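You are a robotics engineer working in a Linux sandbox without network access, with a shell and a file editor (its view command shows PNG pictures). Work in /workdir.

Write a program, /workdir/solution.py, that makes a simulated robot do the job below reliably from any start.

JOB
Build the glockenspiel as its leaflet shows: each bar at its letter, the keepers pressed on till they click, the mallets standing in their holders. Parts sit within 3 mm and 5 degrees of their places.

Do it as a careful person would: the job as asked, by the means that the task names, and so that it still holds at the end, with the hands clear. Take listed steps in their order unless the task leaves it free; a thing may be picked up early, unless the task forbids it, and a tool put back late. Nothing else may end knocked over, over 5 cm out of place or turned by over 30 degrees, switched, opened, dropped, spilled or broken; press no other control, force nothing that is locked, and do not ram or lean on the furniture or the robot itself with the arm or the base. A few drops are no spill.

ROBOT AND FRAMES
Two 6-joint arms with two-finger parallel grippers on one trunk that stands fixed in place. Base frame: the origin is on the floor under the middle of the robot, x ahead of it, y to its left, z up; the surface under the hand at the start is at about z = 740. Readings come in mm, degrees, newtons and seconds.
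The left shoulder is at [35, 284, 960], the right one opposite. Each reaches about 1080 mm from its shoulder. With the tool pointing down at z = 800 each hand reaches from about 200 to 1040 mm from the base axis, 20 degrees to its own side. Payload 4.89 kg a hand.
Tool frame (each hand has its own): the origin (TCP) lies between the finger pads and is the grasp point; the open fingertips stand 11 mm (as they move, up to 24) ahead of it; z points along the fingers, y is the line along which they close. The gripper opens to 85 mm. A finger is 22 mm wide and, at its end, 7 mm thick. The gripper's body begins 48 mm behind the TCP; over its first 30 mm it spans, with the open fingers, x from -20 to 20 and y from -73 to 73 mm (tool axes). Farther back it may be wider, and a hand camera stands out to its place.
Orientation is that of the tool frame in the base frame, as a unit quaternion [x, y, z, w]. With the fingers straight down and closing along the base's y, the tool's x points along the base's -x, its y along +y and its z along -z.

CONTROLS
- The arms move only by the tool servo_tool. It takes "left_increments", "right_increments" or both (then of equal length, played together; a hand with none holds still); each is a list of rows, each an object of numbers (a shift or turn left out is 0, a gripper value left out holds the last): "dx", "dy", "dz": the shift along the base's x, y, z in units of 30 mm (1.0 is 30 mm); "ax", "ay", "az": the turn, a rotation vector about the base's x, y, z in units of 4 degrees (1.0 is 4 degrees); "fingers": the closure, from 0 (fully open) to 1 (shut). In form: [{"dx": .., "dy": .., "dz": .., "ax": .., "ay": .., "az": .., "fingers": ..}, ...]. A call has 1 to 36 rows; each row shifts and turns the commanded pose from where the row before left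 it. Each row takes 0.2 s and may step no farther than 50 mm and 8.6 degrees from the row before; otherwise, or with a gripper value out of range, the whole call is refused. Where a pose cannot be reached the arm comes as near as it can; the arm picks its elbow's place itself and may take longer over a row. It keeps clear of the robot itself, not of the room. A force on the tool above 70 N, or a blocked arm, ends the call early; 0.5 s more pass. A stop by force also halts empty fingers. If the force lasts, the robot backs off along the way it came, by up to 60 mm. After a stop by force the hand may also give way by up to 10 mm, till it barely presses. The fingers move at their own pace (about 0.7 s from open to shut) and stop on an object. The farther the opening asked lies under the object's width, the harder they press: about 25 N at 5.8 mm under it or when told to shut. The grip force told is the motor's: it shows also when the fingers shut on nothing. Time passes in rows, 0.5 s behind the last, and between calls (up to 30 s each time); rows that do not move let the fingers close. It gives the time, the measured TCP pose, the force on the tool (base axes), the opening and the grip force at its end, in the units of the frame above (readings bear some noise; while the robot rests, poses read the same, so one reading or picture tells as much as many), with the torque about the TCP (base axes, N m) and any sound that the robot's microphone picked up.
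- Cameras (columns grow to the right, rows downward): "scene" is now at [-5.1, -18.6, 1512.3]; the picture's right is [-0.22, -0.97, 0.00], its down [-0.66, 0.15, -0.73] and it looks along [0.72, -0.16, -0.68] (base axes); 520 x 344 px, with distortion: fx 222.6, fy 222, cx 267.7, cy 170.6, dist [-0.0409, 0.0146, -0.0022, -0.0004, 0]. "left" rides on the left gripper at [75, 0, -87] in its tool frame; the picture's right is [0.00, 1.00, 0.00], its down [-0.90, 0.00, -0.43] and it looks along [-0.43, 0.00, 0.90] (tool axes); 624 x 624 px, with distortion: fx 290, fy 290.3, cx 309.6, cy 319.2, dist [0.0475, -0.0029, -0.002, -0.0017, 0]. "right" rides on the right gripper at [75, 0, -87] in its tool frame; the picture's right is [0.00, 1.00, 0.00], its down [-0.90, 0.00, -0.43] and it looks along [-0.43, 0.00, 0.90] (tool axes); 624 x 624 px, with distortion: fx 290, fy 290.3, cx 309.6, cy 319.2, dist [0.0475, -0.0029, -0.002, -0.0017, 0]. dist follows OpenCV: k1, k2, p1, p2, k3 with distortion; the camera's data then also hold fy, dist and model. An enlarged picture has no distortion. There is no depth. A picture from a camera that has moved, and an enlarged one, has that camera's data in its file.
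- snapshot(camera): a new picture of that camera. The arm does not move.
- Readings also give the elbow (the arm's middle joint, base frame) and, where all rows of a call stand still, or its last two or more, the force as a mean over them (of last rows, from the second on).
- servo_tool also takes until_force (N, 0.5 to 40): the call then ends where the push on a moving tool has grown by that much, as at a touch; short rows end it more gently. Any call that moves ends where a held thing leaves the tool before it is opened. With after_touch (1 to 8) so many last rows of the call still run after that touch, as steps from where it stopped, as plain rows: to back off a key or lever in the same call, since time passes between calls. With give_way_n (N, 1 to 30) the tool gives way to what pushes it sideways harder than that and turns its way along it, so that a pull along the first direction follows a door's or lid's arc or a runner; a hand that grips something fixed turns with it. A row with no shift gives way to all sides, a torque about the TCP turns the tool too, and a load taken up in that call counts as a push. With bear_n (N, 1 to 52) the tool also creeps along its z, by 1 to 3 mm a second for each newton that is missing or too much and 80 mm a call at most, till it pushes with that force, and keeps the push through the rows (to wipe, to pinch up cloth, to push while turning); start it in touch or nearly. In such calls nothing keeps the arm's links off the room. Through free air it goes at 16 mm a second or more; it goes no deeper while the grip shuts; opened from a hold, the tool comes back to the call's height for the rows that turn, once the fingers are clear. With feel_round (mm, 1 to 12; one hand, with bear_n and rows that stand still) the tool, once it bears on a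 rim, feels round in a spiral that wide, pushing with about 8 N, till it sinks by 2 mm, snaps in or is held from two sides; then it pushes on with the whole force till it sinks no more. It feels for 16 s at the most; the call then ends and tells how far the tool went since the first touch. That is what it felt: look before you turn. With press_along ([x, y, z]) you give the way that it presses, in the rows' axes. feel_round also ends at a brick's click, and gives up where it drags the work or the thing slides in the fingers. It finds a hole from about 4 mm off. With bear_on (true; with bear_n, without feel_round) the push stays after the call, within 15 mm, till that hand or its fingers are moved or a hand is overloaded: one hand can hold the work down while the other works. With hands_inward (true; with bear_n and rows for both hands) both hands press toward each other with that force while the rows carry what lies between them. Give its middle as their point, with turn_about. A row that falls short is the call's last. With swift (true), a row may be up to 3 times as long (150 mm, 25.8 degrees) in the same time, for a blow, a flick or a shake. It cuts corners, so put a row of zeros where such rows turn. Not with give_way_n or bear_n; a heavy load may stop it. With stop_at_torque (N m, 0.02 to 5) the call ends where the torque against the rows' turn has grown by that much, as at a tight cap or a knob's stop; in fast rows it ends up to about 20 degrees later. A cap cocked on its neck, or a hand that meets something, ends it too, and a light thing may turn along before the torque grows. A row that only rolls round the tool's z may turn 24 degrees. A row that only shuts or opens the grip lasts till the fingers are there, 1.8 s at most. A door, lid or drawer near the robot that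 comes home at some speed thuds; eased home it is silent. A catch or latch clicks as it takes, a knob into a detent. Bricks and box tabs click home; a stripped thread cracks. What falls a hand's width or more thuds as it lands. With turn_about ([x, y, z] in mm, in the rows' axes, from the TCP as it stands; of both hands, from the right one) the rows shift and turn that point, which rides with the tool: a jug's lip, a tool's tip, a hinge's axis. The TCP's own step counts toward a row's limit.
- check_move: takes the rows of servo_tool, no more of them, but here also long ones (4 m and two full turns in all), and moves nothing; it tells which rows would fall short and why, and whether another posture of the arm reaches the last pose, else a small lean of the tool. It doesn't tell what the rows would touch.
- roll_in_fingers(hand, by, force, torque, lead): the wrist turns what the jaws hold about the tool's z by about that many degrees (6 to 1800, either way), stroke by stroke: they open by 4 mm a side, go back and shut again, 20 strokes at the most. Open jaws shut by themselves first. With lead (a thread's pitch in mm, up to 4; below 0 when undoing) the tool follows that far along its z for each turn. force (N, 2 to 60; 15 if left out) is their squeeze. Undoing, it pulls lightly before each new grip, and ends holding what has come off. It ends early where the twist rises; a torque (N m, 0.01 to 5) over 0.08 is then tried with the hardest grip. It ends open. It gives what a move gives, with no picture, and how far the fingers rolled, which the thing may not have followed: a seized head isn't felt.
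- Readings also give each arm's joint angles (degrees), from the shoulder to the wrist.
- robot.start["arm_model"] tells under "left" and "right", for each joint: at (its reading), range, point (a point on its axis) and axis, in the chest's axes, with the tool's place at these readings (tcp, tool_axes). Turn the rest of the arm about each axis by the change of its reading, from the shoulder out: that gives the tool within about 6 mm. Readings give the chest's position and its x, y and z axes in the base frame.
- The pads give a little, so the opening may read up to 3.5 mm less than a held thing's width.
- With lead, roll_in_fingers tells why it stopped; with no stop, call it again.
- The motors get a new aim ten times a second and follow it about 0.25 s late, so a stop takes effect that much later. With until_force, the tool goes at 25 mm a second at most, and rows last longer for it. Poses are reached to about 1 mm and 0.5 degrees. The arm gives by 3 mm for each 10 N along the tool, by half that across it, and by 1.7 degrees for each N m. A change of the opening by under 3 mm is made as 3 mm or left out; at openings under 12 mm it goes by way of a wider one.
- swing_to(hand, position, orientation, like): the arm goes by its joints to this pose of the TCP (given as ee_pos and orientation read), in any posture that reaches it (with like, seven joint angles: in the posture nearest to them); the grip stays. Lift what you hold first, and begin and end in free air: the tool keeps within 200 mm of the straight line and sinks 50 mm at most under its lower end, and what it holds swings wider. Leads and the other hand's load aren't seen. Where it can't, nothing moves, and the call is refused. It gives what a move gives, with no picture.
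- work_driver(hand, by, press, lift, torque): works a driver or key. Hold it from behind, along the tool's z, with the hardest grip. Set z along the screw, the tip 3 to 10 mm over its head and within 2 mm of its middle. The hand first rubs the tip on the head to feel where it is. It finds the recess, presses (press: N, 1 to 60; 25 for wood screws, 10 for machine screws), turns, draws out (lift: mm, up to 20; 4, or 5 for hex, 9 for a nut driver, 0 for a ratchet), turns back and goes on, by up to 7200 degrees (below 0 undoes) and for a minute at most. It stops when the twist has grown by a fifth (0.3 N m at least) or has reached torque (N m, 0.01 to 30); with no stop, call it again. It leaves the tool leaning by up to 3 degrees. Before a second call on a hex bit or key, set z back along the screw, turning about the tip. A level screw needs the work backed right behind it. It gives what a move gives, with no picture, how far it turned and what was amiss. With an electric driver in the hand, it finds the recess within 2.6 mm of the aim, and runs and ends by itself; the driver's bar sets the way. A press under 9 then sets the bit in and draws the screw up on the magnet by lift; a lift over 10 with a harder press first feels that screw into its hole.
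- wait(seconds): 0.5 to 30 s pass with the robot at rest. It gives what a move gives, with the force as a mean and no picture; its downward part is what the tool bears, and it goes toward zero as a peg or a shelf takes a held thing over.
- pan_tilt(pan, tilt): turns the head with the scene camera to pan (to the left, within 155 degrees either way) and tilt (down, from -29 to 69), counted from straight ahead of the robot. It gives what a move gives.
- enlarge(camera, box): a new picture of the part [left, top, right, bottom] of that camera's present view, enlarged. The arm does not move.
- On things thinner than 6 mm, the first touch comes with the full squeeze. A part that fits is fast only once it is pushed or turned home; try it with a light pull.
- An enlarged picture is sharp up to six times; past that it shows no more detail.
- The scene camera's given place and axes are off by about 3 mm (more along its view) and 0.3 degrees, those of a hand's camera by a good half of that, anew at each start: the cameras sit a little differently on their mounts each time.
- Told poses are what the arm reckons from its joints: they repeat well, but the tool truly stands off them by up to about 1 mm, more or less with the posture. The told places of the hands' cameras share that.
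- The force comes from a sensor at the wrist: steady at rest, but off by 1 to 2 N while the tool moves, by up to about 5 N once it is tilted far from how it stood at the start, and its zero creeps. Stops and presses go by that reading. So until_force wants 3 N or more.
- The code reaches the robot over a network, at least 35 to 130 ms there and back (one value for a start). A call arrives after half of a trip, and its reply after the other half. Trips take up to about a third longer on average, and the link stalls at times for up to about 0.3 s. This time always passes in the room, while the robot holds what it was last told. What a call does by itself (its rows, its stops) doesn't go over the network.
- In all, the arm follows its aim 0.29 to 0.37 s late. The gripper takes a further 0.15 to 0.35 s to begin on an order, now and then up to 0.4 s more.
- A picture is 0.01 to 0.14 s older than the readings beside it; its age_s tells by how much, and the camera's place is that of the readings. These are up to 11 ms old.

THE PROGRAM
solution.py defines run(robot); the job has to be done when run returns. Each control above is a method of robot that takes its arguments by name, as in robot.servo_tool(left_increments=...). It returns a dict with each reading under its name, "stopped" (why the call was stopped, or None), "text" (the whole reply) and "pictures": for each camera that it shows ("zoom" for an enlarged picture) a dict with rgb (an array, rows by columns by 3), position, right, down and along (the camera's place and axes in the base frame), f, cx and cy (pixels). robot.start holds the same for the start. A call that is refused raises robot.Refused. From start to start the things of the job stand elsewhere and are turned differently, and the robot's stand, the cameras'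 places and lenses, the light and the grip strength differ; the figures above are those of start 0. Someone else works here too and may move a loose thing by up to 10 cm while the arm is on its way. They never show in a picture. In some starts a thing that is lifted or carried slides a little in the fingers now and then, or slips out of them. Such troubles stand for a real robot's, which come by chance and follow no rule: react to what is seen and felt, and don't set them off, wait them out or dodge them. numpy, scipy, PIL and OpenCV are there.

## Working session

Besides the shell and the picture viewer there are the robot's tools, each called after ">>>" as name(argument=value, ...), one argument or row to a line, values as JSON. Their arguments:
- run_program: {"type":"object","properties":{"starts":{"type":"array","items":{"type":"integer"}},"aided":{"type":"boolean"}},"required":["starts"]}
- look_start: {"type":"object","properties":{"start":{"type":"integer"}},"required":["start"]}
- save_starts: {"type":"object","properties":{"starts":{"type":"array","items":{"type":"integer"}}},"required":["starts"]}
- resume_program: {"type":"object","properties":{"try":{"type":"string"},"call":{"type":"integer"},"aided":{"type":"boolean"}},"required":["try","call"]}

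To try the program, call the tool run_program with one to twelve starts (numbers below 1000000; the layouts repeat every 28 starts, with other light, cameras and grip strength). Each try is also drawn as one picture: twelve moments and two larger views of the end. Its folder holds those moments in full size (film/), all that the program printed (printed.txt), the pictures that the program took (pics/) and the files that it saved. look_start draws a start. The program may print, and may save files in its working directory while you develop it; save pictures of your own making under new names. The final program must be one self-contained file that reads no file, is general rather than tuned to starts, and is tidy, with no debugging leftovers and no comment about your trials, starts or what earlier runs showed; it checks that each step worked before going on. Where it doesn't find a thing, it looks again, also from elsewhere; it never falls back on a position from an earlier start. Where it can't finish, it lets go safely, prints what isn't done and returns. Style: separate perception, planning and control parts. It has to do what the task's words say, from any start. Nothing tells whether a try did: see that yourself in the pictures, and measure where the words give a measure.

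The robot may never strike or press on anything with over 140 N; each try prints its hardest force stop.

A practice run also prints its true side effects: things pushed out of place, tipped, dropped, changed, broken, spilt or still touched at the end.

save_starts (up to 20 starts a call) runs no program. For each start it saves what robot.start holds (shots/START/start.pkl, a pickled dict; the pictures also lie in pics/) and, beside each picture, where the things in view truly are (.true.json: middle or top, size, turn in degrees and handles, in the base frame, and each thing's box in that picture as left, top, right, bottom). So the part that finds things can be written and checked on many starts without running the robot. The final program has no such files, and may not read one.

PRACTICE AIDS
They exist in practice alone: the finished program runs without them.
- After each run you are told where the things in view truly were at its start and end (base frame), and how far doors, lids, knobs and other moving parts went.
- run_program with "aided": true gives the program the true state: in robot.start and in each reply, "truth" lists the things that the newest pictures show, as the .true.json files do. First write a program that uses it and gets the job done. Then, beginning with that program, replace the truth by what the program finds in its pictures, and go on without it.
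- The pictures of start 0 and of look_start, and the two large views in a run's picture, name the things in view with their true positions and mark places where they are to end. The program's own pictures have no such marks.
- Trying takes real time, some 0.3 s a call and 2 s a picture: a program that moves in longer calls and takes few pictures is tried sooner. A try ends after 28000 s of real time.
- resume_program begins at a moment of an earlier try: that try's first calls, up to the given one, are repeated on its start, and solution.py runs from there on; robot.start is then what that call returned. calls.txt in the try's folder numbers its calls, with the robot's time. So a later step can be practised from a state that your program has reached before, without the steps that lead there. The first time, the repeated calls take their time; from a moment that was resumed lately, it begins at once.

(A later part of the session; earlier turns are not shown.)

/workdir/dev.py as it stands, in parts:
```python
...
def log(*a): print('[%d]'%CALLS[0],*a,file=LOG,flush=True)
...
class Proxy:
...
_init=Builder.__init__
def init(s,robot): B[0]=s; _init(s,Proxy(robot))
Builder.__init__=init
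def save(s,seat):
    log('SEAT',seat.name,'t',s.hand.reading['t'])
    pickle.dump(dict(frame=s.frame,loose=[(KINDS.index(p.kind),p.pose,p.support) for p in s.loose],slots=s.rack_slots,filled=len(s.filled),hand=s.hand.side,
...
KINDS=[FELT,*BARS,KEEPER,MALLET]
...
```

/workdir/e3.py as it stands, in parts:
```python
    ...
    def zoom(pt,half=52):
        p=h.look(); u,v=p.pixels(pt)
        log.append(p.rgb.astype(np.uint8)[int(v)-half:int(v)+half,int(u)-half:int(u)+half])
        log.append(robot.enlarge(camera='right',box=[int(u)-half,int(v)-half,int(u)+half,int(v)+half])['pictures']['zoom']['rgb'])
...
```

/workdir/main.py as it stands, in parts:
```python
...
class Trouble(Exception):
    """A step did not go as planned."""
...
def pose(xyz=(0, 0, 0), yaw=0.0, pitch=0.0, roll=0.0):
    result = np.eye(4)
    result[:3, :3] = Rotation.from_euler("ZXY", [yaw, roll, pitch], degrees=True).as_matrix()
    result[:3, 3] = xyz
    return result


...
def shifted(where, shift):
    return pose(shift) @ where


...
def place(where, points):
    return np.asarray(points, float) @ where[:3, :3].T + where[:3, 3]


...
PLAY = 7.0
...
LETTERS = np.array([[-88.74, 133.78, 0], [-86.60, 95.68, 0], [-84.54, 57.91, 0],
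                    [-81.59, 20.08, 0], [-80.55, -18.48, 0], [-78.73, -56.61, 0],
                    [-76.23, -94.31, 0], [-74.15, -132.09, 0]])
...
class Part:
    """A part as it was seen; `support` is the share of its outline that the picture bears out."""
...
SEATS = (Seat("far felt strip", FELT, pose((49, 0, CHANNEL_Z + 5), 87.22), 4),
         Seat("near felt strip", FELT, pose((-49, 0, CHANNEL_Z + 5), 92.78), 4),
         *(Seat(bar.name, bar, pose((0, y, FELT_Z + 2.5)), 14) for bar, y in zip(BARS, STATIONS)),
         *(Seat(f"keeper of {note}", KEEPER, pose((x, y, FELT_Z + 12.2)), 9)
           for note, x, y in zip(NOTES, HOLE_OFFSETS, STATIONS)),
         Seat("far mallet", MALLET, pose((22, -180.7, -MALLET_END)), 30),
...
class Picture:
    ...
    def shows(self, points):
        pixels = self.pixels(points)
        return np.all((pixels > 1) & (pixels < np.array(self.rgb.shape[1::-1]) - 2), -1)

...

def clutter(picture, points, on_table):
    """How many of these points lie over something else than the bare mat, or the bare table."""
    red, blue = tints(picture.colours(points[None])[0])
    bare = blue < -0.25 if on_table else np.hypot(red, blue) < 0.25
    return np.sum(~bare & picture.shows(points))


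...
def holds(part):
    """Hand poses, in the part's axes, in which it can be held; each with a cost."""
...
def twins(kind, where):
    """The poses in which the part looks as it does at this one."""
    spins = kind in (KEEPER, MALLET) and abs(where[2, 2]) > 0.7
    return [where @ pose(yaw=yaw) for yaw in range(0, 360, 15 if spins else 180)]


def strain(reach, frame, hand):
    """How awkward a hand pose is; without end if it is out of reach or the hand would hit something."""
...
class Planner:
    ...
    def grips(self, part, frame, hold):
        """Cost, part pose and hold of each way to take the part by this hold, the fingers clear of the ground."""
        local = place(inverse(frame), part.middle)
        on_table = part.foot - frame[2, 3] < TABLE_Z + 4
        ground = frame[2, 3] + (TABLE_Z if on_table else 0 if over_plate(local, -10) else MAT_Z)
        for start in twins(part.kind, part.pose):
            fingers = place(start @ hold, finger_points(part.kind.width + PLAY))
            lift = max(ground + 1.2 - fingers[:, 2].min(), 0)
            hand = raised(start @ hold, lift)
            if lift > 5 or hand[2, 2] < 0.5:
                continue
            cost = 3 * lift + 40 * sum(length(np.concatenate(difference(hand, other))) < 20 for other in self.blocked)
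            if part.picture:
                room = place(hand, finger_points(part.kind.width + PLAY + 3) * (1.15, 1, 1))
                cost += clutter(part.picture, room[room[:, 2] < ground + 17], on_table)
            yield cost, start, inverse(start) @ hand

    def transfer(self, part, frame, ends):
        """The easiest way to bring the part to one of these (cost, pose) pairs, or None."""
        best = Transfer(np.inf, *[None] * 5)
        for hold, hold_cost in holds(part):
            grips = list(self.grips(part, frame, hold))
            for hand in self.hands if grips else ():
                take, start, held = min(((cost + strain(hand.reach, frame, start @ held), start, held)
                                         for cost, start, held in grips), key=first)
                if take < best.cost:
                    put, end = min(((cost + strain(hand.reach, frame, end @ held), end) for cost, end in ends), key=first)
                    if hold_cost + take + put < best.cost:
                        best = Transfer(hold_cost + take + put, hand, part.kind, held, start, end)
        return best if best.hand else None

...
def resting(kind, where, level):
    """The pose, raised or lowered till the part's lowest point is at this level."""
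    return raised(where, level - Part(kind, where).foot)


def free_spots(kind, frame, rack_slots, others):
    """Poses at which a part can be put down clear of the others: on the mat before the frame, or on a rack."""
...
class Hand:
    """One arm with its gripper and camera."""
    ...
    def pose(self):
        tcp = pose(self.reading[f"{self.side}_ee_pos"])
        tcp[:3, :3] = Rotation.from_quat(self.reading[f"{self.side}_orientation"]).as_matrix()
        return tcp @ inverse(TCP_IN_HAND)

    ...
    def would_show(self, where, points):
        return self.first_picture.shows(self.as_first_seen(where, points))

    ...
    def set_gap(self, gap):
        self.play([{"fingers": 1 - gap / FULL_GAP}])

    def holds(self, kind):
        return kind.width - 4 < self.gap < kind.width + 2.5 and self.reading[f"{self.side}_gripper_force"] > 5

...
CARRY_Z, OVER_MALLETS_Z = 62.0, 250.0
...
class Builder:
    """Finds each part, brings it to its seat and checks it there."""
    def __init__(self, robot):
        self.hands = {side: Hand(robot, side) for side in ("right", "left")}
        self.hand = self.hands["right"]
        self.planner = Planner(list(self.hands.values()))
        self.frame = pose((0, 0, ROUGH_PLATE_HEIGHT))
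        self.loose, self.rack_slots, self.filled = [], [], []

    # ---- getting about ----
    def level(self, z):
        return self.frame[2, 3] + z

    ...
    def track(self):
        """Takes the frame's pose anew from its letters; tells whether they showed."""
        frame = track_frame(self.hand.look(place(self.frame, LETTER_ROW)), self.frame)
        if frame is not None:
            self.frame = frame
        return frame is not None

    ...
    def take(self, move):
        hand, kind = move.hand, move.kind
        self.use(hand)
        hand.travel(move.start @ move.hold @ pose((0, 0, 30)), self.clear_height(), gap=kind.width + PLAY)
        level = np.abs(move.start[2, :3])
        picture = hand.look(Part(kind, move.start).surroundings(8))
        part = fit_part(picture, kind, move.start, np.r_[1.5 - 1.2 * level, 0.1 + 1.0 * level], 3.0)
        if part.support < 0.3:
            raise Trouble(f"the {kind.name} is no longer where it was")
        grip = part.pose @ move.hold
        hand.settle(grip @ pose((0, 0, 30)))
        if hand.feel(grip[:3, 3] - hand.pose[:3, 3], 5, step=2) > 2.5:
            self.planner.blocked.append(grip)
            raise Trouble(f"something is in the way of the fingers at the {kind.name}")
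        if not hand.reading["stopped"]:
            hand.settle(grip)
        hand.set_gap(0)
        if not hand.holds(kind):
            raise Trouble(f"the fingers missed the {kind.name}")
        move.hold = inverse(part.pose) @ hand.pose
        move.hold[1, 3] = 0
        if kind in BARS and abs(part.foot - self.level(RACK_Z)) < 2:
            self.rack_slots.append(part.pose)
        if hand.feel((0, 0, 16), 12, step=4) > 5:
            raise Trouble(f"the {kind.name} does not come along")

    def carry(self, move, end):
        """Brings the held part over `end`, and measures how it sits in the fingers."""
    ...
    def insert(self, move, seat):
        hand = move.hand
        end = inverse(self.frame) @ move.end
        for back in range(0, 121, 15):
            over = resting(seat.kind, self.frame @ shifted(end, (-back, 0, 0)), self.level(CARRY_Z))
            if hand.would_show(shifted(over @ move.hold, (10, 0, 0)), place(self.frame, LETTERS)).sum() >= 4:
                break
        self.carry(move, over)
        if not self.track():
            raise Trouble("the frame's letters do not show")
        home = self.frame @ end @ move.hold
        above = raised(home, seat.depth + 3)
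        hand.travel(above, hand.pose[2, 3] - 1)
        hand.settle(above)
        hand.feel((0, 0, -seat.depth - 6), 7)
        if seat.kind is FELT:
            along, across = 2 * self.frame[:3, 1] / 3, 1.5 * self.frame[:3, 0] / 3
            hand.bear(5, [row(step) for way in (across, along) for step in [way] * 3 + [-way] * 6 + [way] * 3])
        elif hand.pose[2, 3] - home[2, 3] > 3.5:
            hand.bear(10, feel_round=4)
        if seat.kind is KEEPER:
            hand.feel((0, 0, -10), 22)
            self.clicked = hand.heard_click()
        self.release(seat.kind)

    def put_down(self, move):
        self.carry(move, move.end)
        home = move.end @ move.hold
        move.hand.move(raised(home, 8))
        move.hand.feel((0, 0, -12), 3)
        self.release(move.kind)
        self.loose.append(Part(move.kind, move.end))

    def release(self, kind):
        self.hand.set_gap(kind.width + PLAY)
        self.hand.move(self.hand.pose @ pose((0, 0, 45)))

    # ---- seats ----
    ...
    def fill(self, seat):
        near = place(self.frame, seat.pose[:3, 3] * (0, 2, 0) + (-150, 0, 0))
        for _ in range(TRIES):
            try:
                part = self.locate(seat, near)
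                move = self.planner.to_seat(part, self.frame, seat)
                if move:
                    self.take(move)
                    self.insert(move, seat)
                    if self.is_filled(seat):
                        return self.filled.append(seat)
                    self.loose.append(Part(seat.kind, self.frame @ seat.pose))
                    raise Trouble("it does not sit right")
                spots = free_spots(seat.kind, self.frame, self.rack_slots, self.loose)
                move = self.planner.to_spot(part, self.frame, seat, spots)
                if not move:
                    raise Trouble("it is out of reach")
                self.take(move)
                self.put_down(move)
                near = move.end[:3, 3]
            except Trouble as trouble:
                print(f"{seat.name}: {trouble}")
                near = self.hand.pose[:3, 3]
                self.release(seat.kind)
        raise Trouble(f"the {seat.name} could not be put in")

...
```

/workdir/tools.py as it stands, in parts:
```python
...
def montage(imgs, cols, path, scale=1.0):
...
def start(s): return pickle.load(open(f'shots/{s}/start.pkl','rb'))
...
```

```bash
cd /workdir && cat runs/016_start0/log.txt; ls runs/016_start0 runs/016_start0/pics | tr '\n' ' '; cat > mo.py <<'E'
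from tools import *
import sys
run=sys.argv[1]; ims=[]
for a in sys.argv[2:]:
    if a.startswith('p'): f=glob.glob(f'runs/{run}/pics/{int(a[1:]):03d}_*.png')[0]
    elif a.startswith('f'): f=sorted(glob.glob(f'runs/{run}/film/*'))[int(a[1:])]
    else: f=sorted(glob.glob(f'runs/{run}/o{int(a):04d}_*.jpg'))[0]
    im=np.array(Image.open(f))[:,:,:3]
    ims.append(cv2.resize(im,(624,int(624*im.shape[0]/im.shape[1]))))
montage(ims,min(4,len(ims)),'v/a.png',0.7 if len(ims)>2 else 1)
E
```

```text
[2]      r 1 {} [ 598.6  -318.    240.9    -0.11    0.      0.  ] F [-0.3 -0.2  0.2] gap 0.0 20.2 
[15] cal left [-0.17 -1.4  -0.91  0.03 -0.02 -0.03] [1.19 1.13 1.33] [ 891.44 -244.97  759.79   -0.18    0.      0.  ]
[26] cal right [-0.6  -0.18 -3.04 -0.02 -0.09 -0.08] [1.09 1.05 1.24] [ 891.78 -246.57  761.     -0.02    0.      0.  ]
[26] SEAT far felt strip t 65.0
[30]   fit grounded felt strip s0.76 [-164.6   -18.27   -8.05   90.01   -0.     -0.  ] d [ 0.91 -0.01 -0.05 -0.   -0.   -0.1 ] off 0.9
[30]   examine felt strip [-164.    -18.63   -9.3 ] s0.74 -> [-164.6   -18.27   -8.05   90.01   -0.     -0.  ]
[30]   take right cost 4 [-164.6   -18.27   -7.55   90.01   -0.     -0.  ] -> [49.   -0.   24.5  87.22  0.    0.  ]
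[32]   fit take felt strip s0.67 [-164.79  -19.39   -7.96   90.      0.02    0.  ] d [-1.12  0.19  0.09  0.    0.02 -0.01] off 1.1
[34]      r 15 {'until_force': 5} [-164.55  -19.39   -7.3    90.02    0.      0.16] F [0.1 0.2 0.5] gap 16.7 0.0 
[35]      r 1 {} [-164.45  -19.39   -7.2    90.02    0.      0.16] F [ 0.1 -0.2  0.9] gap 8.4 25.0 
[36]      r 4 {'until_force': 12} [-164.45  -19.39    8.2    90.02    0.      0.16] F [ 0.1 -0.2  0. ] gap 8.4 24.8 
[38]   fit carry felt strip s0.34 [48.81  0.46 68.89 87.27  0.77 -0.42] d [ 0.78  0.1   1.85 -0.09  0.75 -0.14] off 1.6
[39]   track False [ 891.78 -246.57  761.     -0.02]
[39] PRINT far felt strip: the frame's letters do not show
[40]      r 1 {} [48.88 -0.42 67.9  87.43 -0.   -0.16] F [-0.1  0.   0.6] gap 17.6 0.0 
[43]   fit grounded felt strip s0.79 [-127.95  -18.18   -8.06   90.04    0.      0.  ] d [-0.15 -0.01 -0.06  0.    0.    0.03] off 0.2
[43]   examine felt strip [-126.9   -14.99   -8.29] s0.72 -> [-127.95  -18.18   -8.06   90.04    0.      0.  ]
[43]   take right cost 4 [-127.95  -18.18   -7.56  -89.96   -0.     -0.  ] -> [49.   -0.   24.5  87.22  0.    0.  ]
[45]   fit take felt strip s0.64 [-127.95  -18.14   -7.87  -89.97   -0.     -0.  ] d [-0.04 -0.    0.19 -0.   -0.   -0.01] off 0.1
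[46]      r 15 {'until_force': 5} [-127.85  -17.98   -7.9   -89.98    0.     -0.16] F [ 0.1 -0.1  0.5] gap 17.6 0.1 
[47]      r 1 {} [-127.85  -17.88   -8.    -89.98    0.     -0.16] F [0.  0.1 0.7] gap 8.4 24.6 
[48]      r 4 {'until_force': 12} [-127.75  -17.88    8.7   -89.98    0.     -0.16] F [-0.1  0.3  0.1] gap 8.4 24.3 
[51]   fit carry felt strip s0.35 [48.58  0.54 67.6  87.02  0.81  0.16] d [ 0.34 -0.27  1.18  0.17  0.49 -0.02] off 1.1
[52]   track False [ 891.78 -246.57  761.     -0.02]
[52] PRINT far felt strip: the frame's letters do not show
[53]      r 1 {} [48.28 -0.05 66.3  87.02  0.32 -0.17] F [ 0.  -0.3 -0.1] gap 17.6 0.0 
[58]   examine felt strip [53.78 -3.8  24.94] s0.61 -> [52.88 -4.14 26.35 87.01  0.07 -0.62]
runs/016_start0: calls.txt film film.png log.txt o0030_grounded.jpg o0032_take.jpg o0038_carry.jpg o0043_grounded.jpg o0045_take.jpg o0051_carry.jpg pics printed.txt solution.py state_26.pkl  runs/016_start0/pics: 000_left.json 000_left.png 000_right.json 000_right.png 000_scene.json 000_scene.png 005_zoom.json 005_zoom.png 010_zoom.json 010_zoom.png 013_zoom.json 013_zoom.png 016_zoom.json 016_zoom.png 018_zoom.json 018_zoom.png 021_zoom.json 021_zoom.png 025_zoom.json 025_zoom.png 028_zoom.json 028_zoom.png 031_zoom.json 031_zoom.png 033_zoom.json 033_zoom.png 036_zoom.json 036_zoom.png 038_zoom.json 038_zoom.png 041_zoom.json 041_zoom.png 044_zoom.json 044_zoom.png 051_zoom.json 051_zoom.png 052_zoom.json 052_zoom.png 058_zoom.json 058_zoom.png 061_zoom.json 061_zoom.png 069_zoom.json 069_zoom.png 070_zoom.json 070_zoom.png 075_zoom.json 075_zoom.png 077_zoom.json 077_zoom.png 
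```

```bash
cd /workdir && python3 mo.py 016_start0 30 32 38 p52; head -12 runs/016_start0/calls.txt
```

```text
1 3.0 s servo_tool
2 5.1 s servo_tool
3 8.0 s servo_tool
4 8.1 s enlarge
5 12.5 s servo_tool
6 18.4 s servo_tool
7 18.5 s enlarge
8 23.7 s servo_tool
9 23.8 s enlarge
10 29.8 s servo_tool
11 29.8 s enlarge
12 32.6 s servo_tool
```

View /workdir/v/a.png

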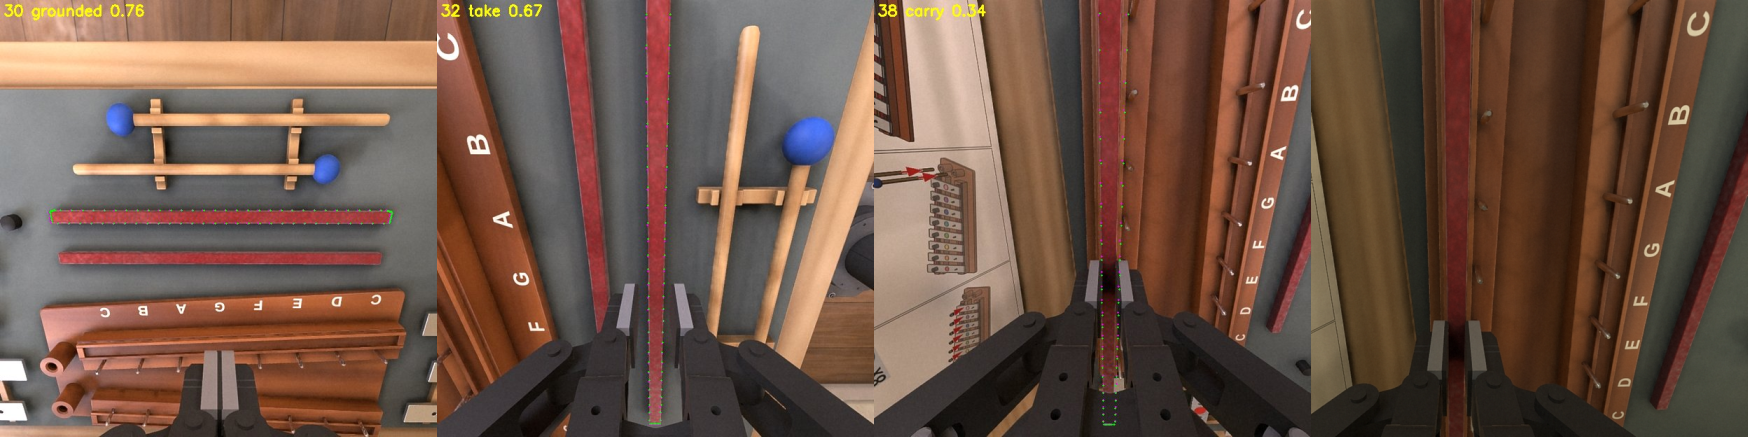

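```bash
cd /workdir && python3 - <<'E'
s=open('src/g_job.py').read()
a=s.index('        for back in range(0, 121, 15):'); b=s.index('        home = self.frame @ end @ move.hold')
s=s[:a]+'''        camera = (end @ move.hold @ hand.camera_in_hand)[:3, 3]
        for back in np.arange(0, 91, 15) + max(camera[0] + 112, 0):
            over = resting(seat.kind, self.frame @ shifted(end, (-back, 0, 0)), self.level(CARRY_Z))
            if hand.would_show(shifted(over @ move.hold, (10, 0, 0)), place(self.frame, LETTERS)).sum() >= 4:
                break
        self.carry(move, over)
        if not self.track():
            raise Trouble("the frame's letters do not show")
'''+s[b:]
s=s.replace('''        move.hold[1, 3] = 0
''','''        move.hold[1, 3] = 0
        self.held = move
''')
s=s.replace('''        self.loose, self.rack_slots, self.filled = [], [], []
''','''        self.loose, self.rack_slots, self.filled = [], [], []
        self.held = None
''')
s=s.replace('''        self.hand.set_gap(kind.width + PLAY)
        self.hand.move(self.hand.pose @ pose((0, 0, 45)))
''','''        self.held = None
        self.hand.set_gap(kind.width + PLAY)
        self.hand.move(self.hand.pose @ pose((0, 0, 45)))

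    def let_go(self, kind):
        """After trouble: puts down what the hand still holds, and gets clear."""
        move, hand = self.held, self.hand
        if move and hand.holds(kind):
            spots = free_spots(kind, self.frame, self.rack_slots, self.loose)
            ends = [move.start, *(end for spot in spots for end in twins(kind, spot))]
            move.end = min(ends, key=lambda end: strain(hand.reach, self.frame, end @ move.hold))
            self.put_down(move)
        elif move or hand.gap < kind.width + 3:
            self.release(kind)
''')
s=s.replace('''                near = self.hand.pose[:3, 3]
                self.release(seat.kind)
''','''                near = self.hand.pose[:3, 3]
                self.let_go(seat.kind)
''')
open('src/g_job.py','w').write(s)
s=open('src/e_plan.py').read()
s=s.replace('''                cost += clutter(part.picture, room[room[:, 2] < ground + 17], on_table)''','''                cost += np.sum(cluttered(part.picture, room, on_table) & (room[:, 2] < ground + 17))''')
s=s.replace('''                    put, end = min(((cost + strain(hand.reach, frame, end @ held), end) for cost, end in ends), key=first)''',
'''                    put, end = min(((cost + strain(hand.reach, frame, end @ held) - np.trace(end.T[:3, :3] @ start[:3, :3]), end)
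                                    for cost, end in ends), key=first)
                    put += 3''')
open('src/e_plan.py','w').write(s)
s=open('src/d_find.py').read()
s=s.replace('''def clutter(picture, points, on_table):
    """How many of these points lie''','''def cluttered(picture, points, on_table):
    """Which of these points lie''').replace("    return np.sum(~bare & picture.shows(points))","    return ~bare & picture.shows(points)")
open('src/d_find.py','w').write(s)
E
cat > mk.py <<'E'
import sys,glob,base64
parts=[open(f).read() for f in sorted(glob.glob('/workdir/src/[a-z]_*.py'))]
open('/workdir/main.py','w').write(''.join(parts))
if len(sys.argv)>1: parts.append('\n\n'+open('/workdir/dev.py').read())
if len(sys.argv)>2:
    b=base64.b64encode(open(f'/workdir/runs/{sys.argv[2]}/state_{sys.argv[3]}.pkl','rb').read())
    parts.append(f'''
import base64
STATE=pickle.loads(base64.b64decode({b!r})); CALLS[0]={sys.argv[3]}
START=pickle.loads(base64.b64decode({base64.b64encode(open(f'/workdir/runs/{sys.argv[2]}/start.pkl','rb').read())!r}))
_Hinit=Hand.__init__
def hinit(s,robot,side):
    now=robot.start; robot.start=START; _Hinit(s,robot,side); robot.start=now
    s.reading=robot.r.wait(seconds=0.5); CALLS[0]+=1
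Hand.__init__=hinit
def prep(s):
    s.frame=STATE['frame']; s.loose=[Part(KINDS[k],p,q) for k,p,q in STATE['loose']]; s.rack_slots=STATE['slots']; s.filled=list(SEATS[:STATE['filled']]); s.hand=s.hands[STATE['hand']]
    for k,h in s.hands.items(): h.mount,h.gains=STATE['cal'][k]
Builder.prepare=prep
_fill=Builder.fill
Builder.fill=lambda s,seat: None if seat in s.filled else _fill(s,seat)
''')
if len(sys.argv)>1: parts.append(open(sys.argv[1]).read())
open('/workdir/solution.py','w').write(''.join(parts))
E
python3 - <<'E'
s=open('/workdir/dev.py').read()
s=s.replace("def init(s,robot): B[0]=s; _init(s,Proxy(robot))","""def init(s,robot):
    B[0]=s; st=dict(globals().get('START',robot.start)); st.pop('truth',None)
    st['pictures']={k:{**v,'rgb':np.zeros((*np.shape(v['rgb'])[:2],1),np.uint8)[:,:,:0]} for k,v in st['pictures'].items()}
    pickle.dump(st,open('start.pkl','wb')); _init(s,Proxy(robot))""")
s=s.replace("_Hinit","_Hinit")
open('/workdir/dev.py','w').write(s)
s=open('/workdir/mk.py').read()
s=s.replace("_Hinit=Hand.__init__","for v in START['pictures'].values(): v['rgb']=np.zeros((*v['rgb'].shape[:2],3),np.uint8)\n_Hinit=Hand.__init__")
open('/workdir/mk.py','w').write(s)
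s=open('/workdir/mo.py').read()
s=s.replace("""f=glob.glob(f'runs/{run}/pics/{int(a[1:]):03d}_*.png')[0]""","""f=sorted(glob.glob(f'runs/{run}/pics/*zoom.png'),key=lambda f:int(os.path.basename(f).split('_')[0]))[[int(l.split()[0]) for l in open(f'runs/{run}/calls.txt') if 'enlarge' in l].index(int(a[1:]))]""")
open('/workdir/mo.py','w').write(s)
E
python3 mk.py e0.py
```

```text
(no output)
```

>>> run_program(
  starts=[0],
  aided=true,
)

```text
start 0: the program ran to its end; ended at 850 s after 450 calls; force stops 0; side effects: none; picture: runs/017_start0/film.png
truly, at the start (base frame, mm): felt strip middle [763.0, -264.0, 753.0], turned -90.0 degrees; mallet middle [652.0, -243.0, 761.0], turned 0.0 degrees; felt strip middle [726.0, -264.0, 753.0], turned -90.0 degrees; mallet middle [687.0, -275.0, 761.0], turned 180.0 degrees; low c note bar middle [829.0, 23.0, 758.0], turned 0.0 degrees; d note bar middle [886.0, -551.0, 758.0], turned 0.0 degrees; e note bar middle [943.0, 23.0, 758.0], turned 0.0 degrees; f note bar middle [772.0, -551.0, 758.0], turned 0.0 degrees; g note bar middle [772.0, 23.0, 758.0], turned 0.0 degrees; a note bar middle [943.0, -551.0, 758.0], turned 0.0 degrees; b note bar middle [886.0, 23.0, 758.0], turned 0.0 degrees; high c note bar middle [829.0, -551.0, 758.0], turned 0.0 degrees; rubber keeper middle [708.0, -49.0, 755.0], turned -90.0 degrees; rubber keeper middle [731.0, -452.0, 755.0], turned 2.0 degrees; rubber keeper middle [668.0, -6.0, 755.0], turned -90.0 degrees; rubber keeper middle [668.0, -522.0, 755.0], turned -90.0 degrees
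truly, at the end (base frame, mm): felt strip middle [842.0, -242.0, 785.0], turned -87.0 degrees; mallet middle [653.0, -243.0, 761.0], turned 0.0 degrees; felt strip middle [940.0, -242.0, 785.0], turned -93.0 degrees; mallet middle [688.0, -275.0, 761.0], turned 180.0 degrees; low c note bar middle [889.0, -108.0, 792.0], turned -90.0 degrees; d note bar middle [891.0, -147.0, 792.0], turned 90.0 degrees; e note bar middle [891.0, -184.0, 792.0], turned -90.0 degrees; f note bar middle [891.0, -222.0, 792.0], turned 90.0 degrees; g note bar middle [891.0, -260.0, 792.0], turned 90.0 degrees; a note bar middle [891.0, -298.0, 792.0], turned 90.0 degrees; b note bar middle [891.0, -336.0, 792.0], turned -90.0 degrees; high c note bar middle [891.0, -375.0, 792.0], turned 90.0 degrees; rubber keeper middle [908.0, -101.0, 802.0], turned -120.0 degrees; rubber keeper middle [990.0, -58.0, 746.0], turned -80.0 degrees; rubber keeper middle [934.0, -109.0, 802.0], turned 29.0 degrees; rubber keeper middle [937.0, -110.0, 816.0], turned 7.0 degrees
near felt strip: it does not sit right
near felt strip: it does not sit right
keeper of low C: the right hand was held up
keeper of low C: the right hand was held up
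keeper of low C: the right hand was held up
keeper of low C: the right hand was held up
keeper of low C: the right hand was held up
keeper of low C: the right hand was held up
keeper of low C: the right hand was held up
Stopped: the keeper of low C could not be put in
Not done: keeper of low C, keeper of D, keeper of E, keeper of F, keeper of G, keeper of A, keeper of B, keeper of high C, far mallet, near mallet
```

```bash
cd /workdir; cut -c1-260 runs/017_start0/log.txt | sed -n '4,52p'; echo ...; grep -n "SEAT keeper" runs/017_start0/log.txt
```

```text
[26] SEAT far felt strip t 65.2
[30]   fit grounded felt strip s0.86 [-164.6   -18.59   -8.04   90.02    0.      0.  ] d [ 0.21 -0.01 -0.04  0.    0.   -0.02] off 0.2
[30]   examine felt strip [-164.24  -18.31   -8.84] s0.83 -> [-164.6   -18.59   -8.04   90.02    0.      0.  ]
[30]   take right cost 4 [-164.6   -18.59   -7.54  -89.98   -0.     -0.  ] -> [ 49.     0.    24.5  -92.78   0.     0.  ]
[32]   fit take felt strip s0.66 [-165.04  -18.42   -7.89  -89.99    0.01   -0.  ] d [-0.17 -0.44  0.15 -0.    0.01 -0.  ] off 0.5
[34]      r 16 {'until_force': 5} [-165.05  -18.16   -7.65  -89.85   -0.08   -0.08] F [ 0.1 -0.1  0.7] gap 16.7 0.1 
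[35]      r 1 {} [-165.18  -18.02   -7.55  -90.42   -0.     -0.16] F [0.4 0.1 0.8] gap 8.4 25.0 
[36]      r 4 {'until_force': 12} [-165.05  -18.16    8.05  -90.42   -0.08   -0.08] F [ 0.4 -0.2  0. ] gap 8.4 24.8 
[38]   fit carry felt strip s0.22 [-115.14   -0.29   67.58  -92.78    0.5     0.05] d [ 0.2   0.4   0.17 -0.11  0.33 -0.12] off 0.8
[39]   track True [ 891.8  -246.61  760.17    0.01]
[43]      r 10 {'until_force': 7} [ 48.39   0.43  24.83 -93.09  -0.16   0.  ] F [ 0.  -0.4  1.4] gap 8.4 24.5 stopped in row 10 (right hand): the force on the tool changed by as much as was asked; the commanded pose now lies on the row's line, as far along as 
[44]      r 24 {'bear_n': 5} [ 48.49  -0.07  24.73 -93.01  -0.16   0.  ] F [-1.2 -2.1  4.4] gap 8.4 24.9 
[45]      r 1 {} [ 48.49   0.03  24.73 -93.09  -0.16   0.  ] F [-0.2  0.3  0.3] gap 17.6 0.0 
[48]   track True [ 892.17 -246.61  760.43    0.04]
[49]   fit is_filled felt strip s0.63 [49.94 -0.05 23.45 87.13  0.12 -0.23] d [-0.   -0.94 -0.55 -0.23  0.12 -0.09] off 1.0
[49] SEAT near felt strip t 107.3
[51]   fit grounded felt strip s0.82 [-128.33  -18.37   -8.06   90.      0.      0.  ] d [-0.48 -0.02 -0.06  0.    0.    0.05] off 0.5
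[51]   examine felt strip [-127.31  -17.78   -8.88] s0.77 -> [-128.33  -18.37   -8.06   90.      0.      0.  ]
[51]   take right cost 4 [-128.33  -18.37   -7.56  -90.     -0.     -0.  ] -> [-49.     0.    24.5  -87.22   0.     0.  ]
[53]   fit take felt strip s0.60 [-128.45  -20.65   -7.73  -90.01   -0.04    0.  ] d [ 2.28 -0.13  0.33  0.   -0.04 -0.01] off 2.0
[56]      r 16 {'until_force': 5} [-128.78  -20.61   -8.03  -90.04    0.24   -0.24] F [0.3 0.1 0.7] gap 17.6 0.1 
[58]      r 1 {} [-128.78  -20.54   -7.13  -90.04    0.41   -0.24] F [0.  0.3 0.2] gap 8.4 24.4 
[59]      r 4 {'until_force': 12} [-128.55  -20.48    9.27  -90.04    0.32   -0.16] F [ 0.4 -0.4 -0.2] gap 8.4 24.7 
[61]   fit carry felt strip s0.20 [-108.16   -0.31   66.63  -86.87   -0.33    0.21] d [ 0.23  0.31 -0.64 -0.21 -0.2   0.14] off 0.8
[62]   track True [ 891.7  -246.77  760.24   -0.01]
[65]      r 10 {'until_force': 7} [-49.45   0.76  26.97 -87.56   0.98  -0.3 ] F [ 0.5 -0.1  1.3] gap 8.4 24.6 stopped in row 10 (right hand): the force on the tool changed by as much as was asked; the commanded pose now lies on the row's line, as far along as 
[66]      r 24 {'bear_n': 5} [-49.98  -0.07  26.87 -87.4    0.9   -0.38] F [-0.3 -0.5  4.7] gap 8.4 25.3 
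[67]      r 1 {} [-50.08  -0.07  26.87 -87.4    0.9   -0.38] F [0.2 0.1 0.5] gap 17.6 0.0 
[70]   track True [ 891.97 -246.53  760.58   -0.  ]
[71]   fit is_filled felt strip s0.82 [-48.99   1.6   25.47  92.68  -0.94   0.89] d [ 1.6  -0.08  1.47  0.89 -0.95 -0.11] off 3.3
[71] PRINT near felt strip: it does not sit right
[73]   examine felt strip [-49.   0.  24.] s1.00 -> [-48.92   1.11  25.97  92.76  -1.64  -0.66]
[73]   take right cost 4 [-48.93   1.1   26.47 -87.24   1.64   0.66] -> [-49.    -0.    24.5  -87.22   0.     0.  ]
[75]   fit take felt strip s0.60 [-48.88  -1.12  26.11 -87.34   1.58   0.66] d [ 2.22 -0.06  0.21 -0.   -0.06 -0.1 ] off 2.0
[77]      r 16 {'until_force': 5} [-48.85  -1.83  25.83 -87.25   1.28   0.84] F [ 0.4 -0.2  0.4] gap 17.6 0.1 
[79]      r 1 {} [-48.85  -1.83  27.03 -87.25   1.28   0.84] F [ 0.5 -0.1  0.5] gap 8.4 25.4 
[80]      r 4 {'until_force': 12} [-48.95  -1.93  42.73 -87.25   1.28   0.84] F [ 0.3 -0.4 -0.1] gap 8.4 25.0 
[82]   fit carry felt strip s0.22 [-106.71    0.31   66.95  -86.44    0.64   -0.14] d [ 0.04  0.36 -0.23 -0.28  0.34  0.32] off 1.6
[83]   track True [ 891.77 -246.47  760.12    0.  ]
[86]      r 10 {'until_force': 7} [-49.1   -0.39  27.48 -87.57  -0.18   0.64] F [-0.1 -0.6  2. ] gap 8.4 24.7 stopped in row 8 (right hand): the force on the tool changed by as much as was asked; the commanded pose now lies on the row's line, as far along as t
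[87]      r 24 {'bear_n': 5} [-48.8   -0.86  27.38 -87.57  -0.34   0.64] F [-0.4 -0.5  5.1] gap 8.4 24.9 
[88]      r 1 {} [-48.9   -0.86  27.38 -87.57  -0.34   0.64] F [0.3 0.  0.7] gap 17.6 0.0 
[91]   track True [ 892.04 -246.62  760.46    0.01]
[92]   fit is_filled felt strip s0.90 [-48.57   1.99  27.28  92.79  -0.88   1.03] d [ 1.97 -0.52  3.28  1.03 -0.88 -0.  ] off 4.4
[92] PRINT near felt strip: it does not sit right
[94]   examine felt strip [-49.   0.  24.] s1.00 -> [-48.93   2.53  25.84  92.75  -0.65  -0.52]
[94]   take right cost 4 [-48.94   2.52  26.34 -87.25   0.65   0.52] -> [-49.     0.    24.5  -87.22   0.     0.  ]
[96]   fit take felt strip s0.65 [-48.64   3.19  25.94 -87.23   0.67   0.51] d [-0.65  0.32  0.1  -0.    0.02  0.02] off 0.7
[98]      r 15 {'until_force': 5} [-49.01   2.73  26.35 -87.26   0.72   0.58] F [0.1 0.2 0.3] gap 17.6 0.0 
...
174:[299] SEAT keeper of low C t 532.1
```

```bash
cd /workdir && cat > lg.sh <<'E'
#!/bin/bash
# lg.sh run from to
awk -v a=$2 -v b=$3 '{n=substr($1,2)+0; if(n>=a&&n<=b) print}' runs/$1/log.txt | sed -E "s/stopped in row ([0-9]+) \([a-z ]+\): the force on the tool changed[^|]*/STOP\1/; s/ +/ /g; s/\[ /[/g; s/ \]/]/g; s/'until_force'/uf/; s/\.([0-9])[0-9]/.\1/g" | cut -c1-${4:-240}
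E
chmod +x lg.sh; ./lg.sh 017_start0 99 165; echo; ./lg.sh 017_start0 299 345 400
```

```text
[99] r 1 {} [-49.0 2.7 26.3 -87.2 0.7 0.5] F [0.1 0.5 0.4] gap 8.4 25.1 
[100] r 4 {uf: 12} [-49.1 2.8 42.3 -87.2 0.7 0.5] F [0.2 0. -0.2] gap 8.4 25.1 
[102] fit carry felt strip s0.2 [-106.7 -0.0 67.1 -87.1 0.3 0.0] d [-0.3 0.1 -0.0 -0.0 0.0 0.0] off 0.5
[103] track True [891.9 -246.2 759.7 -0.]
[106] r 10 {uf: 7} [-48.9 -0.3 25.1 -87.3 -0.0 0.4] F [-1. 0.9 6.5] gap 8.4 24.1 
[107] r 24 {'bear_n': 5} [-48.9 -0.6 25.1 -87.2 -0.0 0.4] F [-0.9 -0.3 4.5] gap 8.4 24.7 
[108] r 1 {} [-48.8 -0.5 25.1 -87.3 0.0 0.4] F [0. 0. 0.4] gap 17.6 0.2 
[111] track True [892.6 -245.9 760.2 0.0]
[112] fit is_filled felt strip s0.9 [-48.5 -0.1 23.5 92.7 0.1 1.2] d [-0.1 -0.4 -0.4 1.2 0.1 -0.0] off 0.8
[112] SEAT low C bar t 213.5
[116] fit grounded low C bar s0.8 [-61.9 267.9 -2.5 89.9 0. -0.] d [-0.0 -0.0 -0.0 -0. 0. 0.0] off 0.1
[116] examine low C bar [-62.3 268.2 -1.6] s0.7 -> [-61.9 267.9 -2.5 89.9 0. -0.]
[116] take right cost 4 [-61.9 267.9 -6.5 89.9 0. -0.] -> [-0. 133. 27.5 0. -0. 0.]
[118] fit take low C bar s0.9 [-62.5 267.9 -2.2 90.0 0.1 -0.0] d [-0.0 0.6 0.2 -0.0 0.1 0.0] off 0.7
[120] r 16 {uf: 5} [-62.7 267.8 -6.4 89.9 0.0 0.0] F [0.4 0.1 0.5] gap 32.3 0.1 
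[121] r 1 {} [-62.7 267.8 -6.3 89.9 0.0 0.0] F [0.3 0.3 0.7] gap 24.9 24.6 
[122] r 4 {uf: 12} [-62.8 267.5 9.5 89.9 0.0 0.0] F [0.5 0.4 -0.9] gap 24.9 24.6 
[124] fit carry low C bar s0.8 [-36.2 131.9 64.5 0.1 0.3 0.0] d [1.8 -1.1 0.2 0.0 0.1 -0.0] off 2.2
[125] track True [892.2 -246.5 760.1 0.0]
[129] r 20 {uf: 7} [-1.8 133.5 27.4 0.1 -0.1 0.1] F [-0.3 -0.1 5.2] gap 24.9 24.7 
[130] r 1 {} [-1.8 133.5 27.7 0.1 -0.1 -0.] F [0.1 0.1 0.4] gap 31.9 0.0 
[133] track True [892.2 -246.4 759.9 -0.0]
[134] fit is_filled low C bar s0.8 [0.2 132.6 32.0 0.1 0.2 0.0] d [0.2 -0.3 0.5 0.0 0.2 0.1] off 0.6
[134] SEAT D bar t 251.5
[146] fit grounded D bar s0.7 [-4.9 -305.7 -2.7 90.0 -0. -0.] d [0.0 0.0 -0.2 -0. -0. -0.0] off 0.1
[146] examine D bar [-4.9 -305.4 -1.2] s0.5 -> [-4.9 -305.7 -2.7 90.0 -0. -0.]
[146] take right cost 4 [-4.9 -305.7 -6.7 -89.9 0. 0.] -> [0. 95. 27.5 0. 0. 0.]
[148] fit take D bar s0.8 [-5.4 -306.1 -2.5 -89.9 0.1 -0.0] d [0.4 -0.4 0.1 -0.0 0.1 0.] off 0.7
[150] r 16 {uf: 5} [-5.9 -306.1 -7.0 -89.8 0.3 -0.1] F [0.4 -0.5 0.4] gap 31.9 0.0 
[151] r 1 {} [-5.9 -306.1 -7.1 -89.8 0.3 -0.1] F [0. -0.4 0.6] gap 24.9 24.9 
[152] r 4 {uf: 12} [-6.0 -306.1 9.4 -89.8 0.3 -0.1] F [0.3 0.2 -0.6] gap 24.9 24.1 
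[154] fit carry D bar s0.8 [-38.0 94.2 65.2 0.0 0.1 -0.1] d [-0.0 -0.5 0.7 -0.0 -0.0 0.0] off 0.8
[155] track True [892.0 -246.2 760.3 0.0]
[157] r 20 {uf: 7} [0.3 95.4 26.5 -0.0 0.3 -0.1] F [-0.6 -0.5 5.3] gap 24.9 24.9 
[158] r 1 {} [0.2 94.9 26.6 -0.0 0.3 -0.2] F [0.2 -2.3 -0.1] gap 31.7 0.0 
[161] track True [892. -246.4 760.2 0.0]
[162] fit is_filled D bar s0.9 [0.3 94.9 31.9 -0. 0.1 0.2] d [0.3 -0.0 0.4 0.2 0.1 -0.] off 0.5
[162] SEAT E bar t 300.9
[164] fit grounded E bar s0.8 [52.8 268.3 -2.3 89.9 -0. -0.] d [-0.0 0.0 0.2 -0. -0. 0.0] off 0.2
[164] examine E bar [52.3 267.7 -1.0] s0.7 -> [52.8 268.3 -2.3 89.9 -0. -0.]
[164] take right cost 37 [52.8 268.3 -4.1 89.9 -20. -10.] -> [0. 57. 29.7 -0. -20. -10.]

[299] fit is_filled high C bar s0.8 [0.3 -133.2 31.1 0.1 0.2 -0.1] d [0.3 -0.2 -0.4 -0.1 0.2 0.1] off 0.5
[299] SEAT keeper of low C t 532.1
[301] fit grounded keeper s0.9 [-156.8 260.7 -6. 0.0 0. -0.] d [-0. -0.0 0. -0. 0. 0.4] off 0.0
[301] examine keeper [-156.5 260.6 -5.6] s0.9 -> [-156.8 260.7 -6. 0.0 0. -0.]
[301] take right cost 4 [-155.2 260.7 -8.5 0.0 -10. -0.] -> [45.7 133. 38.6 -0. -10. 0.]
[303] fit take keeper s0.9 [-156.9 261. -5.9 0.0 0. -0.] d [-0.1 0.3 0.0 -0. 0. 0.0] off 0.3
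[304] r 16 {uf: 5} [-154.9 260.7 -8.8 -0.2 -9.7 0.0] F [0.5 -0.1 -0.1] gap 20.0 0.0 
[305] r 1 {} [-155.0 260.6 -8.5 -0.2 -9.7 0.0] F [0.4 -0.5 0.6] gap 11.7 24.7 
[306] r 4 {uf: 12} [-155.2 260.4 6.7 -0.2 -9.7 0.0] F [0.7 -0.3 -0.3] gap 11.7 25.0 
[308] fit carry keeper s0.6 [-23.2 133.5 69.7 0.0 2.5 -0.5] d [-0.9 -0.1 1. -0.5 2.5 0.0] off 0.3
[309] track True [890.2 -244.1 760.5 0.3]
[311] r 15 {uf: 7} [47.3 132.7 47.7 -0.2 -12.2 0.4] F [0.7 -0.4 1.2] gap 11.7 24.8 STOP8
[312] r 5 {'bear_n': 10, 'feel_round': 4} [46.6 134.5 40.0 -0.1 -12.4 -0.1] F [-0.2 -1. 1.7] gap 12.8 24.9 the right tool went since the first touch: [-0.7, 2.0, -7.4] | stopped in row 5 (right hand): it sank and bears again, or is held from two sides; the commanded pose is now the measured one
[313] r 10 {uf: 22} [46.6 134.0 38.9 -0.2 -12.6 -0.1] F [-3.7 -2.4 15.3] gap 12.8 24.7 heard: snap
[314] r 1 {} [46.7 133.9 38.9 -0.2 -12.6 -0.1] F [0.5 -0.1 0.3] gap 19.6 0.0 
[315] PRINT keeper of low C: the right hand was held up
[317] examine keeper [74.9 3.0 -1.9] s0.7 -> None
[319] fit grounded keeper s0.9 [-179.7 194.9 -5.9 -0.4 0. -0.] d [-0.0 0. 0.0 -0. 0. -0.1] off 0.0
[319] examine keeper [-180.3 193.8 -4.0] s0.9 -> [-179.7 194.9 -5.9 -0.4 0. -0.]
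[319] take right cost 4 [-178.1 194.9 -8.5 -0.4 -10. -0.] -> [45.7 133. 38.6 -0. -10. 0.]
[321] fit take keeper s0.9 [-179.8 195.0 -5.9 -0.4 0. 0.] d [-0.1 0.1 0.0 0. 0. 0.0] off 0.1
[325] r 15 {uf: 5} [-178.6 194.2 -7.4 -0.3 -9.7 0.2] F [0. -0.2 0.6] gap 19.6 0.0 
[327] r 1 {} [-178.7 195.1 -8.9 -0.3 -9.7 0.2] F [0.6 -0.1 0.3] gap 11.7 24.7 
[328] r 4 {uf: 12} [-178.3 196.2 6.9 -0.3 -9.7 0.2] F [0.6 0. -0.3] gap 11.7 24.7 
[330] fit carry keeper s0.5 [-24.3 132.2 71.8 -0.2 2.4 0.1] d [-2.5 0.1 2.3 0.0 2.4 0.1] off 0.5
[331] track True [890.1 -244.0 760.4 0.3]
[337] r 15 {uf: 7} [48.3 133.4 48.6 0.0 -12.2 0.6] F [2.2 -0.1 2.6] gap 11.7 25.0 STOP7
[338] r 5 {'bear_n': 10, 'feel_round': 4} [42.5 135.7 48.5 -2.1 -11.2 0.2] F [-7.4 -1.8 9.3] gap 11.7 24.5 the right tool went since the first touch: [-4.1, 2.6, -0.4]
[339] r 10 {uf: 22} [43.7 135.7 48.0 -2.3 -11.8 0.2] F [-8.1 -3.8 21.5] gap 11.7 25.0 
[340] r 1 {} [44.0 134.9 47.9 -2.3 -11.8 0.0] F [0.3 -0.3 -0.2] gap 19.6 0.1 
[341] PRINT keeper of low C: the right hand was held up
[343] fit grounded keeper s0.9 [-219.2 238.5 -5.9 -0.2 0. -0.] d [-0.0 -0. 0.0 -0. 0. 0.1] off 0.0
[343] examine keeper [-219.3 238.4 -5.6] s0.9 -> [-219.2 238.5 -5.9 -0.2 0. -0.]
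[343] take right cost 4 [-217.6 238.5 -8.5 -0.2 -10. -0.] -> [45.7 133. 38.6 -0. -10. 0.]
[345] fit take keeper s0.9 [-219.0 238.2 -5.7 -0.2 0.0 0.] d [0.1 -0.2 0.2 0. 0.0 0.0] off 0.3
```

```bash
cd /workdir && ./lg.sh 017_start0 165 299 200 | grep -vE "track|grounded|examine|uf: 12|r 1 \{\}" ; python3 mo.py 017_start0 61 124 303 308
```

```text
[166] fit take E bar s0.7 [52.1 268.6 -2. 89.9 -0.0 -0.0] d [0.2 0.7 0.3 -0.0 -0.0 -0.] off 0.9
[171] r 15 {uf: 5} [51.5 269.1 -3.5 90.2 -19.9 -9.9] F [1.6 -0.8 0.2] gap 31.9 0.0 
[175] fit carry E bar s0.6 [-2.7 55.7 65.0 -0.1 -0.2 0.1] d [1.5 -0.7 0.4 0.3 0.1 0.0] off 1.9
[178] r 20 {uf: 7} [-1.3 57.7 29.8 0.0 -20. -10.1] F [-0.6 -1.1 4.7] gap 25.5 24.3 
[183] fit is_filled E bar s0.9 [-0.7 56.2 32.0 0.0 0.2 -0.0] d [-0.7 -0.7 0.5 -0.0 0.2 0.0] off 1.1
[183] SEAT F bar t 336.8
[185] take right cost 4 [-119.5 -307.8 -6.6 -90.3 -0. 0.] -> [0. 19. 27.5 -0. -0. 0.]
[187] fit take F bar s0.7 [-119.5 -308.0 -2.9 -90.3 0.0 0.] d [0.2 0.0 -0.3 0. 0.1 -0.0] off 0.2
[190] r 15 {uf: 5} [-120.4 -307.9 -7.1 -90.4 0.1 0.] F [0.4 -0.6 0.4] gap 32.3 0.1 
[195] fit carry F bar s0.7 [-37.4 17.4 65.0 -0.1 0.2 0.3] d [0.2 -0.9 0.8 0.1 -0.0 -0.1] off 1.4
[199] r 20 {uf: 7} [-0.4 20.1 26.2 0.3 -0.2 -0.] F [-0.5 -0.3 5.8] gap 24.9 24.9 
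[204] fit is_filled F bar s0.9 [-0.6 19.3 31.2 0.2 0.2 0.2] d [-0.6 0.3 -0.2 0.2 0.2 0.2] off 1.0
[204] SEAT G bar t 372.9
[206] take right cost 4 [-114.8 266.6 -6.6 -90.4 0. 0.] -> [-0. -19. 27.5 0. 0. 0.]
[208] fit take G bar s0.8 [-115. 266.0 -3.4 -90.4 0.1 0.0] d [0.6 -0.1 -0.7 0.0 0.1 -0.0] off 0.6
[210] r 15 {uf: 5} [-114.8 265.8 -7.9 -90.3 0.3 0.1] F [0.1 0. 0.8] gap 31.9 0.1 
[214] fit carry G bar s0.7 [-38.2 -19.7 65.3 0.0 -0.1 0.0] d [0.1 -0.9 0.9 -0.2 -0.1 0.2] off 1.3
[220] r 20 {uf: 7} [0.1 -18.4 25.6 0.0 0.2 0.3] F [-0.4 -0.3 5.8] gap 24.9 25.3 
[225] fit is_filled G bar s0.9 [-0.5 -19.4 30.9 0.0 0.1 0.0] d [-0.5 -0.4 -0.5 0.0 0.1 0.0] off 0.9
[225] SEAT A bar t 408.1
[235] take right cost 4 [51.6 -309.0 -6.9 -90.4 0. -0.] -> [0. -57. 27.5 -0. 0. 0.]
[237] fit take A bar s0.8 [51.0 -309.2 -3.7 -90.3 0.1 0.0] d [0.2 -0.5 -0.8 0.0 0.1 0.0] off 0.8
[240] r 15 {uf: 5} [50.1 -309.0 -8.3 -90.2 0.1 0.] F [0.2 0.4 0.8] gap 31.7 0.0 
[245] fit carry A bar s0.7 [-37.8 -57.8 65.1 -0.0 -0.0 0.3] d [0.1 -0.8 0.6 0.3 -0.2 0.1] off 1.1
[250] r 20 {uf: 7} [0.1 -56.7 26.1 -0.0 0.2 -0.2] F [-0.9 -0.1 5.7] gap 24.9 24.5 
[255] fit is_filled A bar s0.9 [-0.3 -57.6 31.2 -0.0 0.2 -0.0] d [-0.3 -0.6 -0.2 -0.0 0.2 -0.0] off 0.8
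[255] SEAT B bar t 458.4
[257] take right cost 12 [-0.8 265.6 -6.6 89.5 -20. 0.] -> [0. -95. 27.5 -0. -20. 0.]
[259] fit take B bar s0.7 [-1.5 266.2 -2.8 89.5 -0.0 -0.0] d [0.6 0.7 -0.1 -0.0 -0.0 0.0] off 0.8
[264] r 15 {uf: 5} [-0.7 265.9 -5.8 89.8 -19.7 0.2] F [1.4 -0.2 0.3] gap 31.9 0.1 
[269] fit carry B bar s0.5 [-3.0 -96.0 64.5 0.1 0.1 -0.0] d [1.4 -0.3 0.1 -0.0 -0.1 0.3] off 1.5
[273] r 20 {uf: 7} [-1.3 -94.6 26.4 0.3 -19.7 -0.1] F [-0.7 -1. 5.] gap 24.9 25.1 
[278] fit is_filled B bar s0.9 [-0.4 -95.4 31.3 0.1 0.1 0.1] d [-0.4 -0.4 -0.1 0.1 0.1 0.1] off 0.7
[278] SEAT high C bar t 496.8
[280] take right cost 4 [-63.1 -307.9 -6.3 -90.3 -0. 0.] -> [0. -133. 27.5 0. 0. 0.]
[282] fit take high C bar s0.7 [-63.5 -308.2 -3. -90.4 0.1 0.0] d [0.3 -0.4 -0.6 0.0 0.1 -0.0] off 0.5
[285] r 16 {uf: 5} [-62.8 -308.0 -6.8 -90.5 0. 0.] F [0.8 0.5 1.1] gap 31.9 0.1 
[290] fit carry high C bar s0.7 [-37.1 -134.6 65.9 -0.2 -0.1 -0.1] d [-0.1 -0.8 0.9 -0.0 0.0 -0.0] off 1.1
[294] r 20 {uf: 7} [0.2 -132.0 26.7 0.1 -0.1 -0.] F [-0.4 0. 5.5] gap 24.9 24.6 
[299] fit is_filled high C bar s0.8 [0.3 -133.2 31.1 0.1 0.2 -0.1] d [0.3 -0.2 -0.4 -0.1 0.2 0.1] off 0.5
[299] SEAT keeper of low C t 532.1
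```

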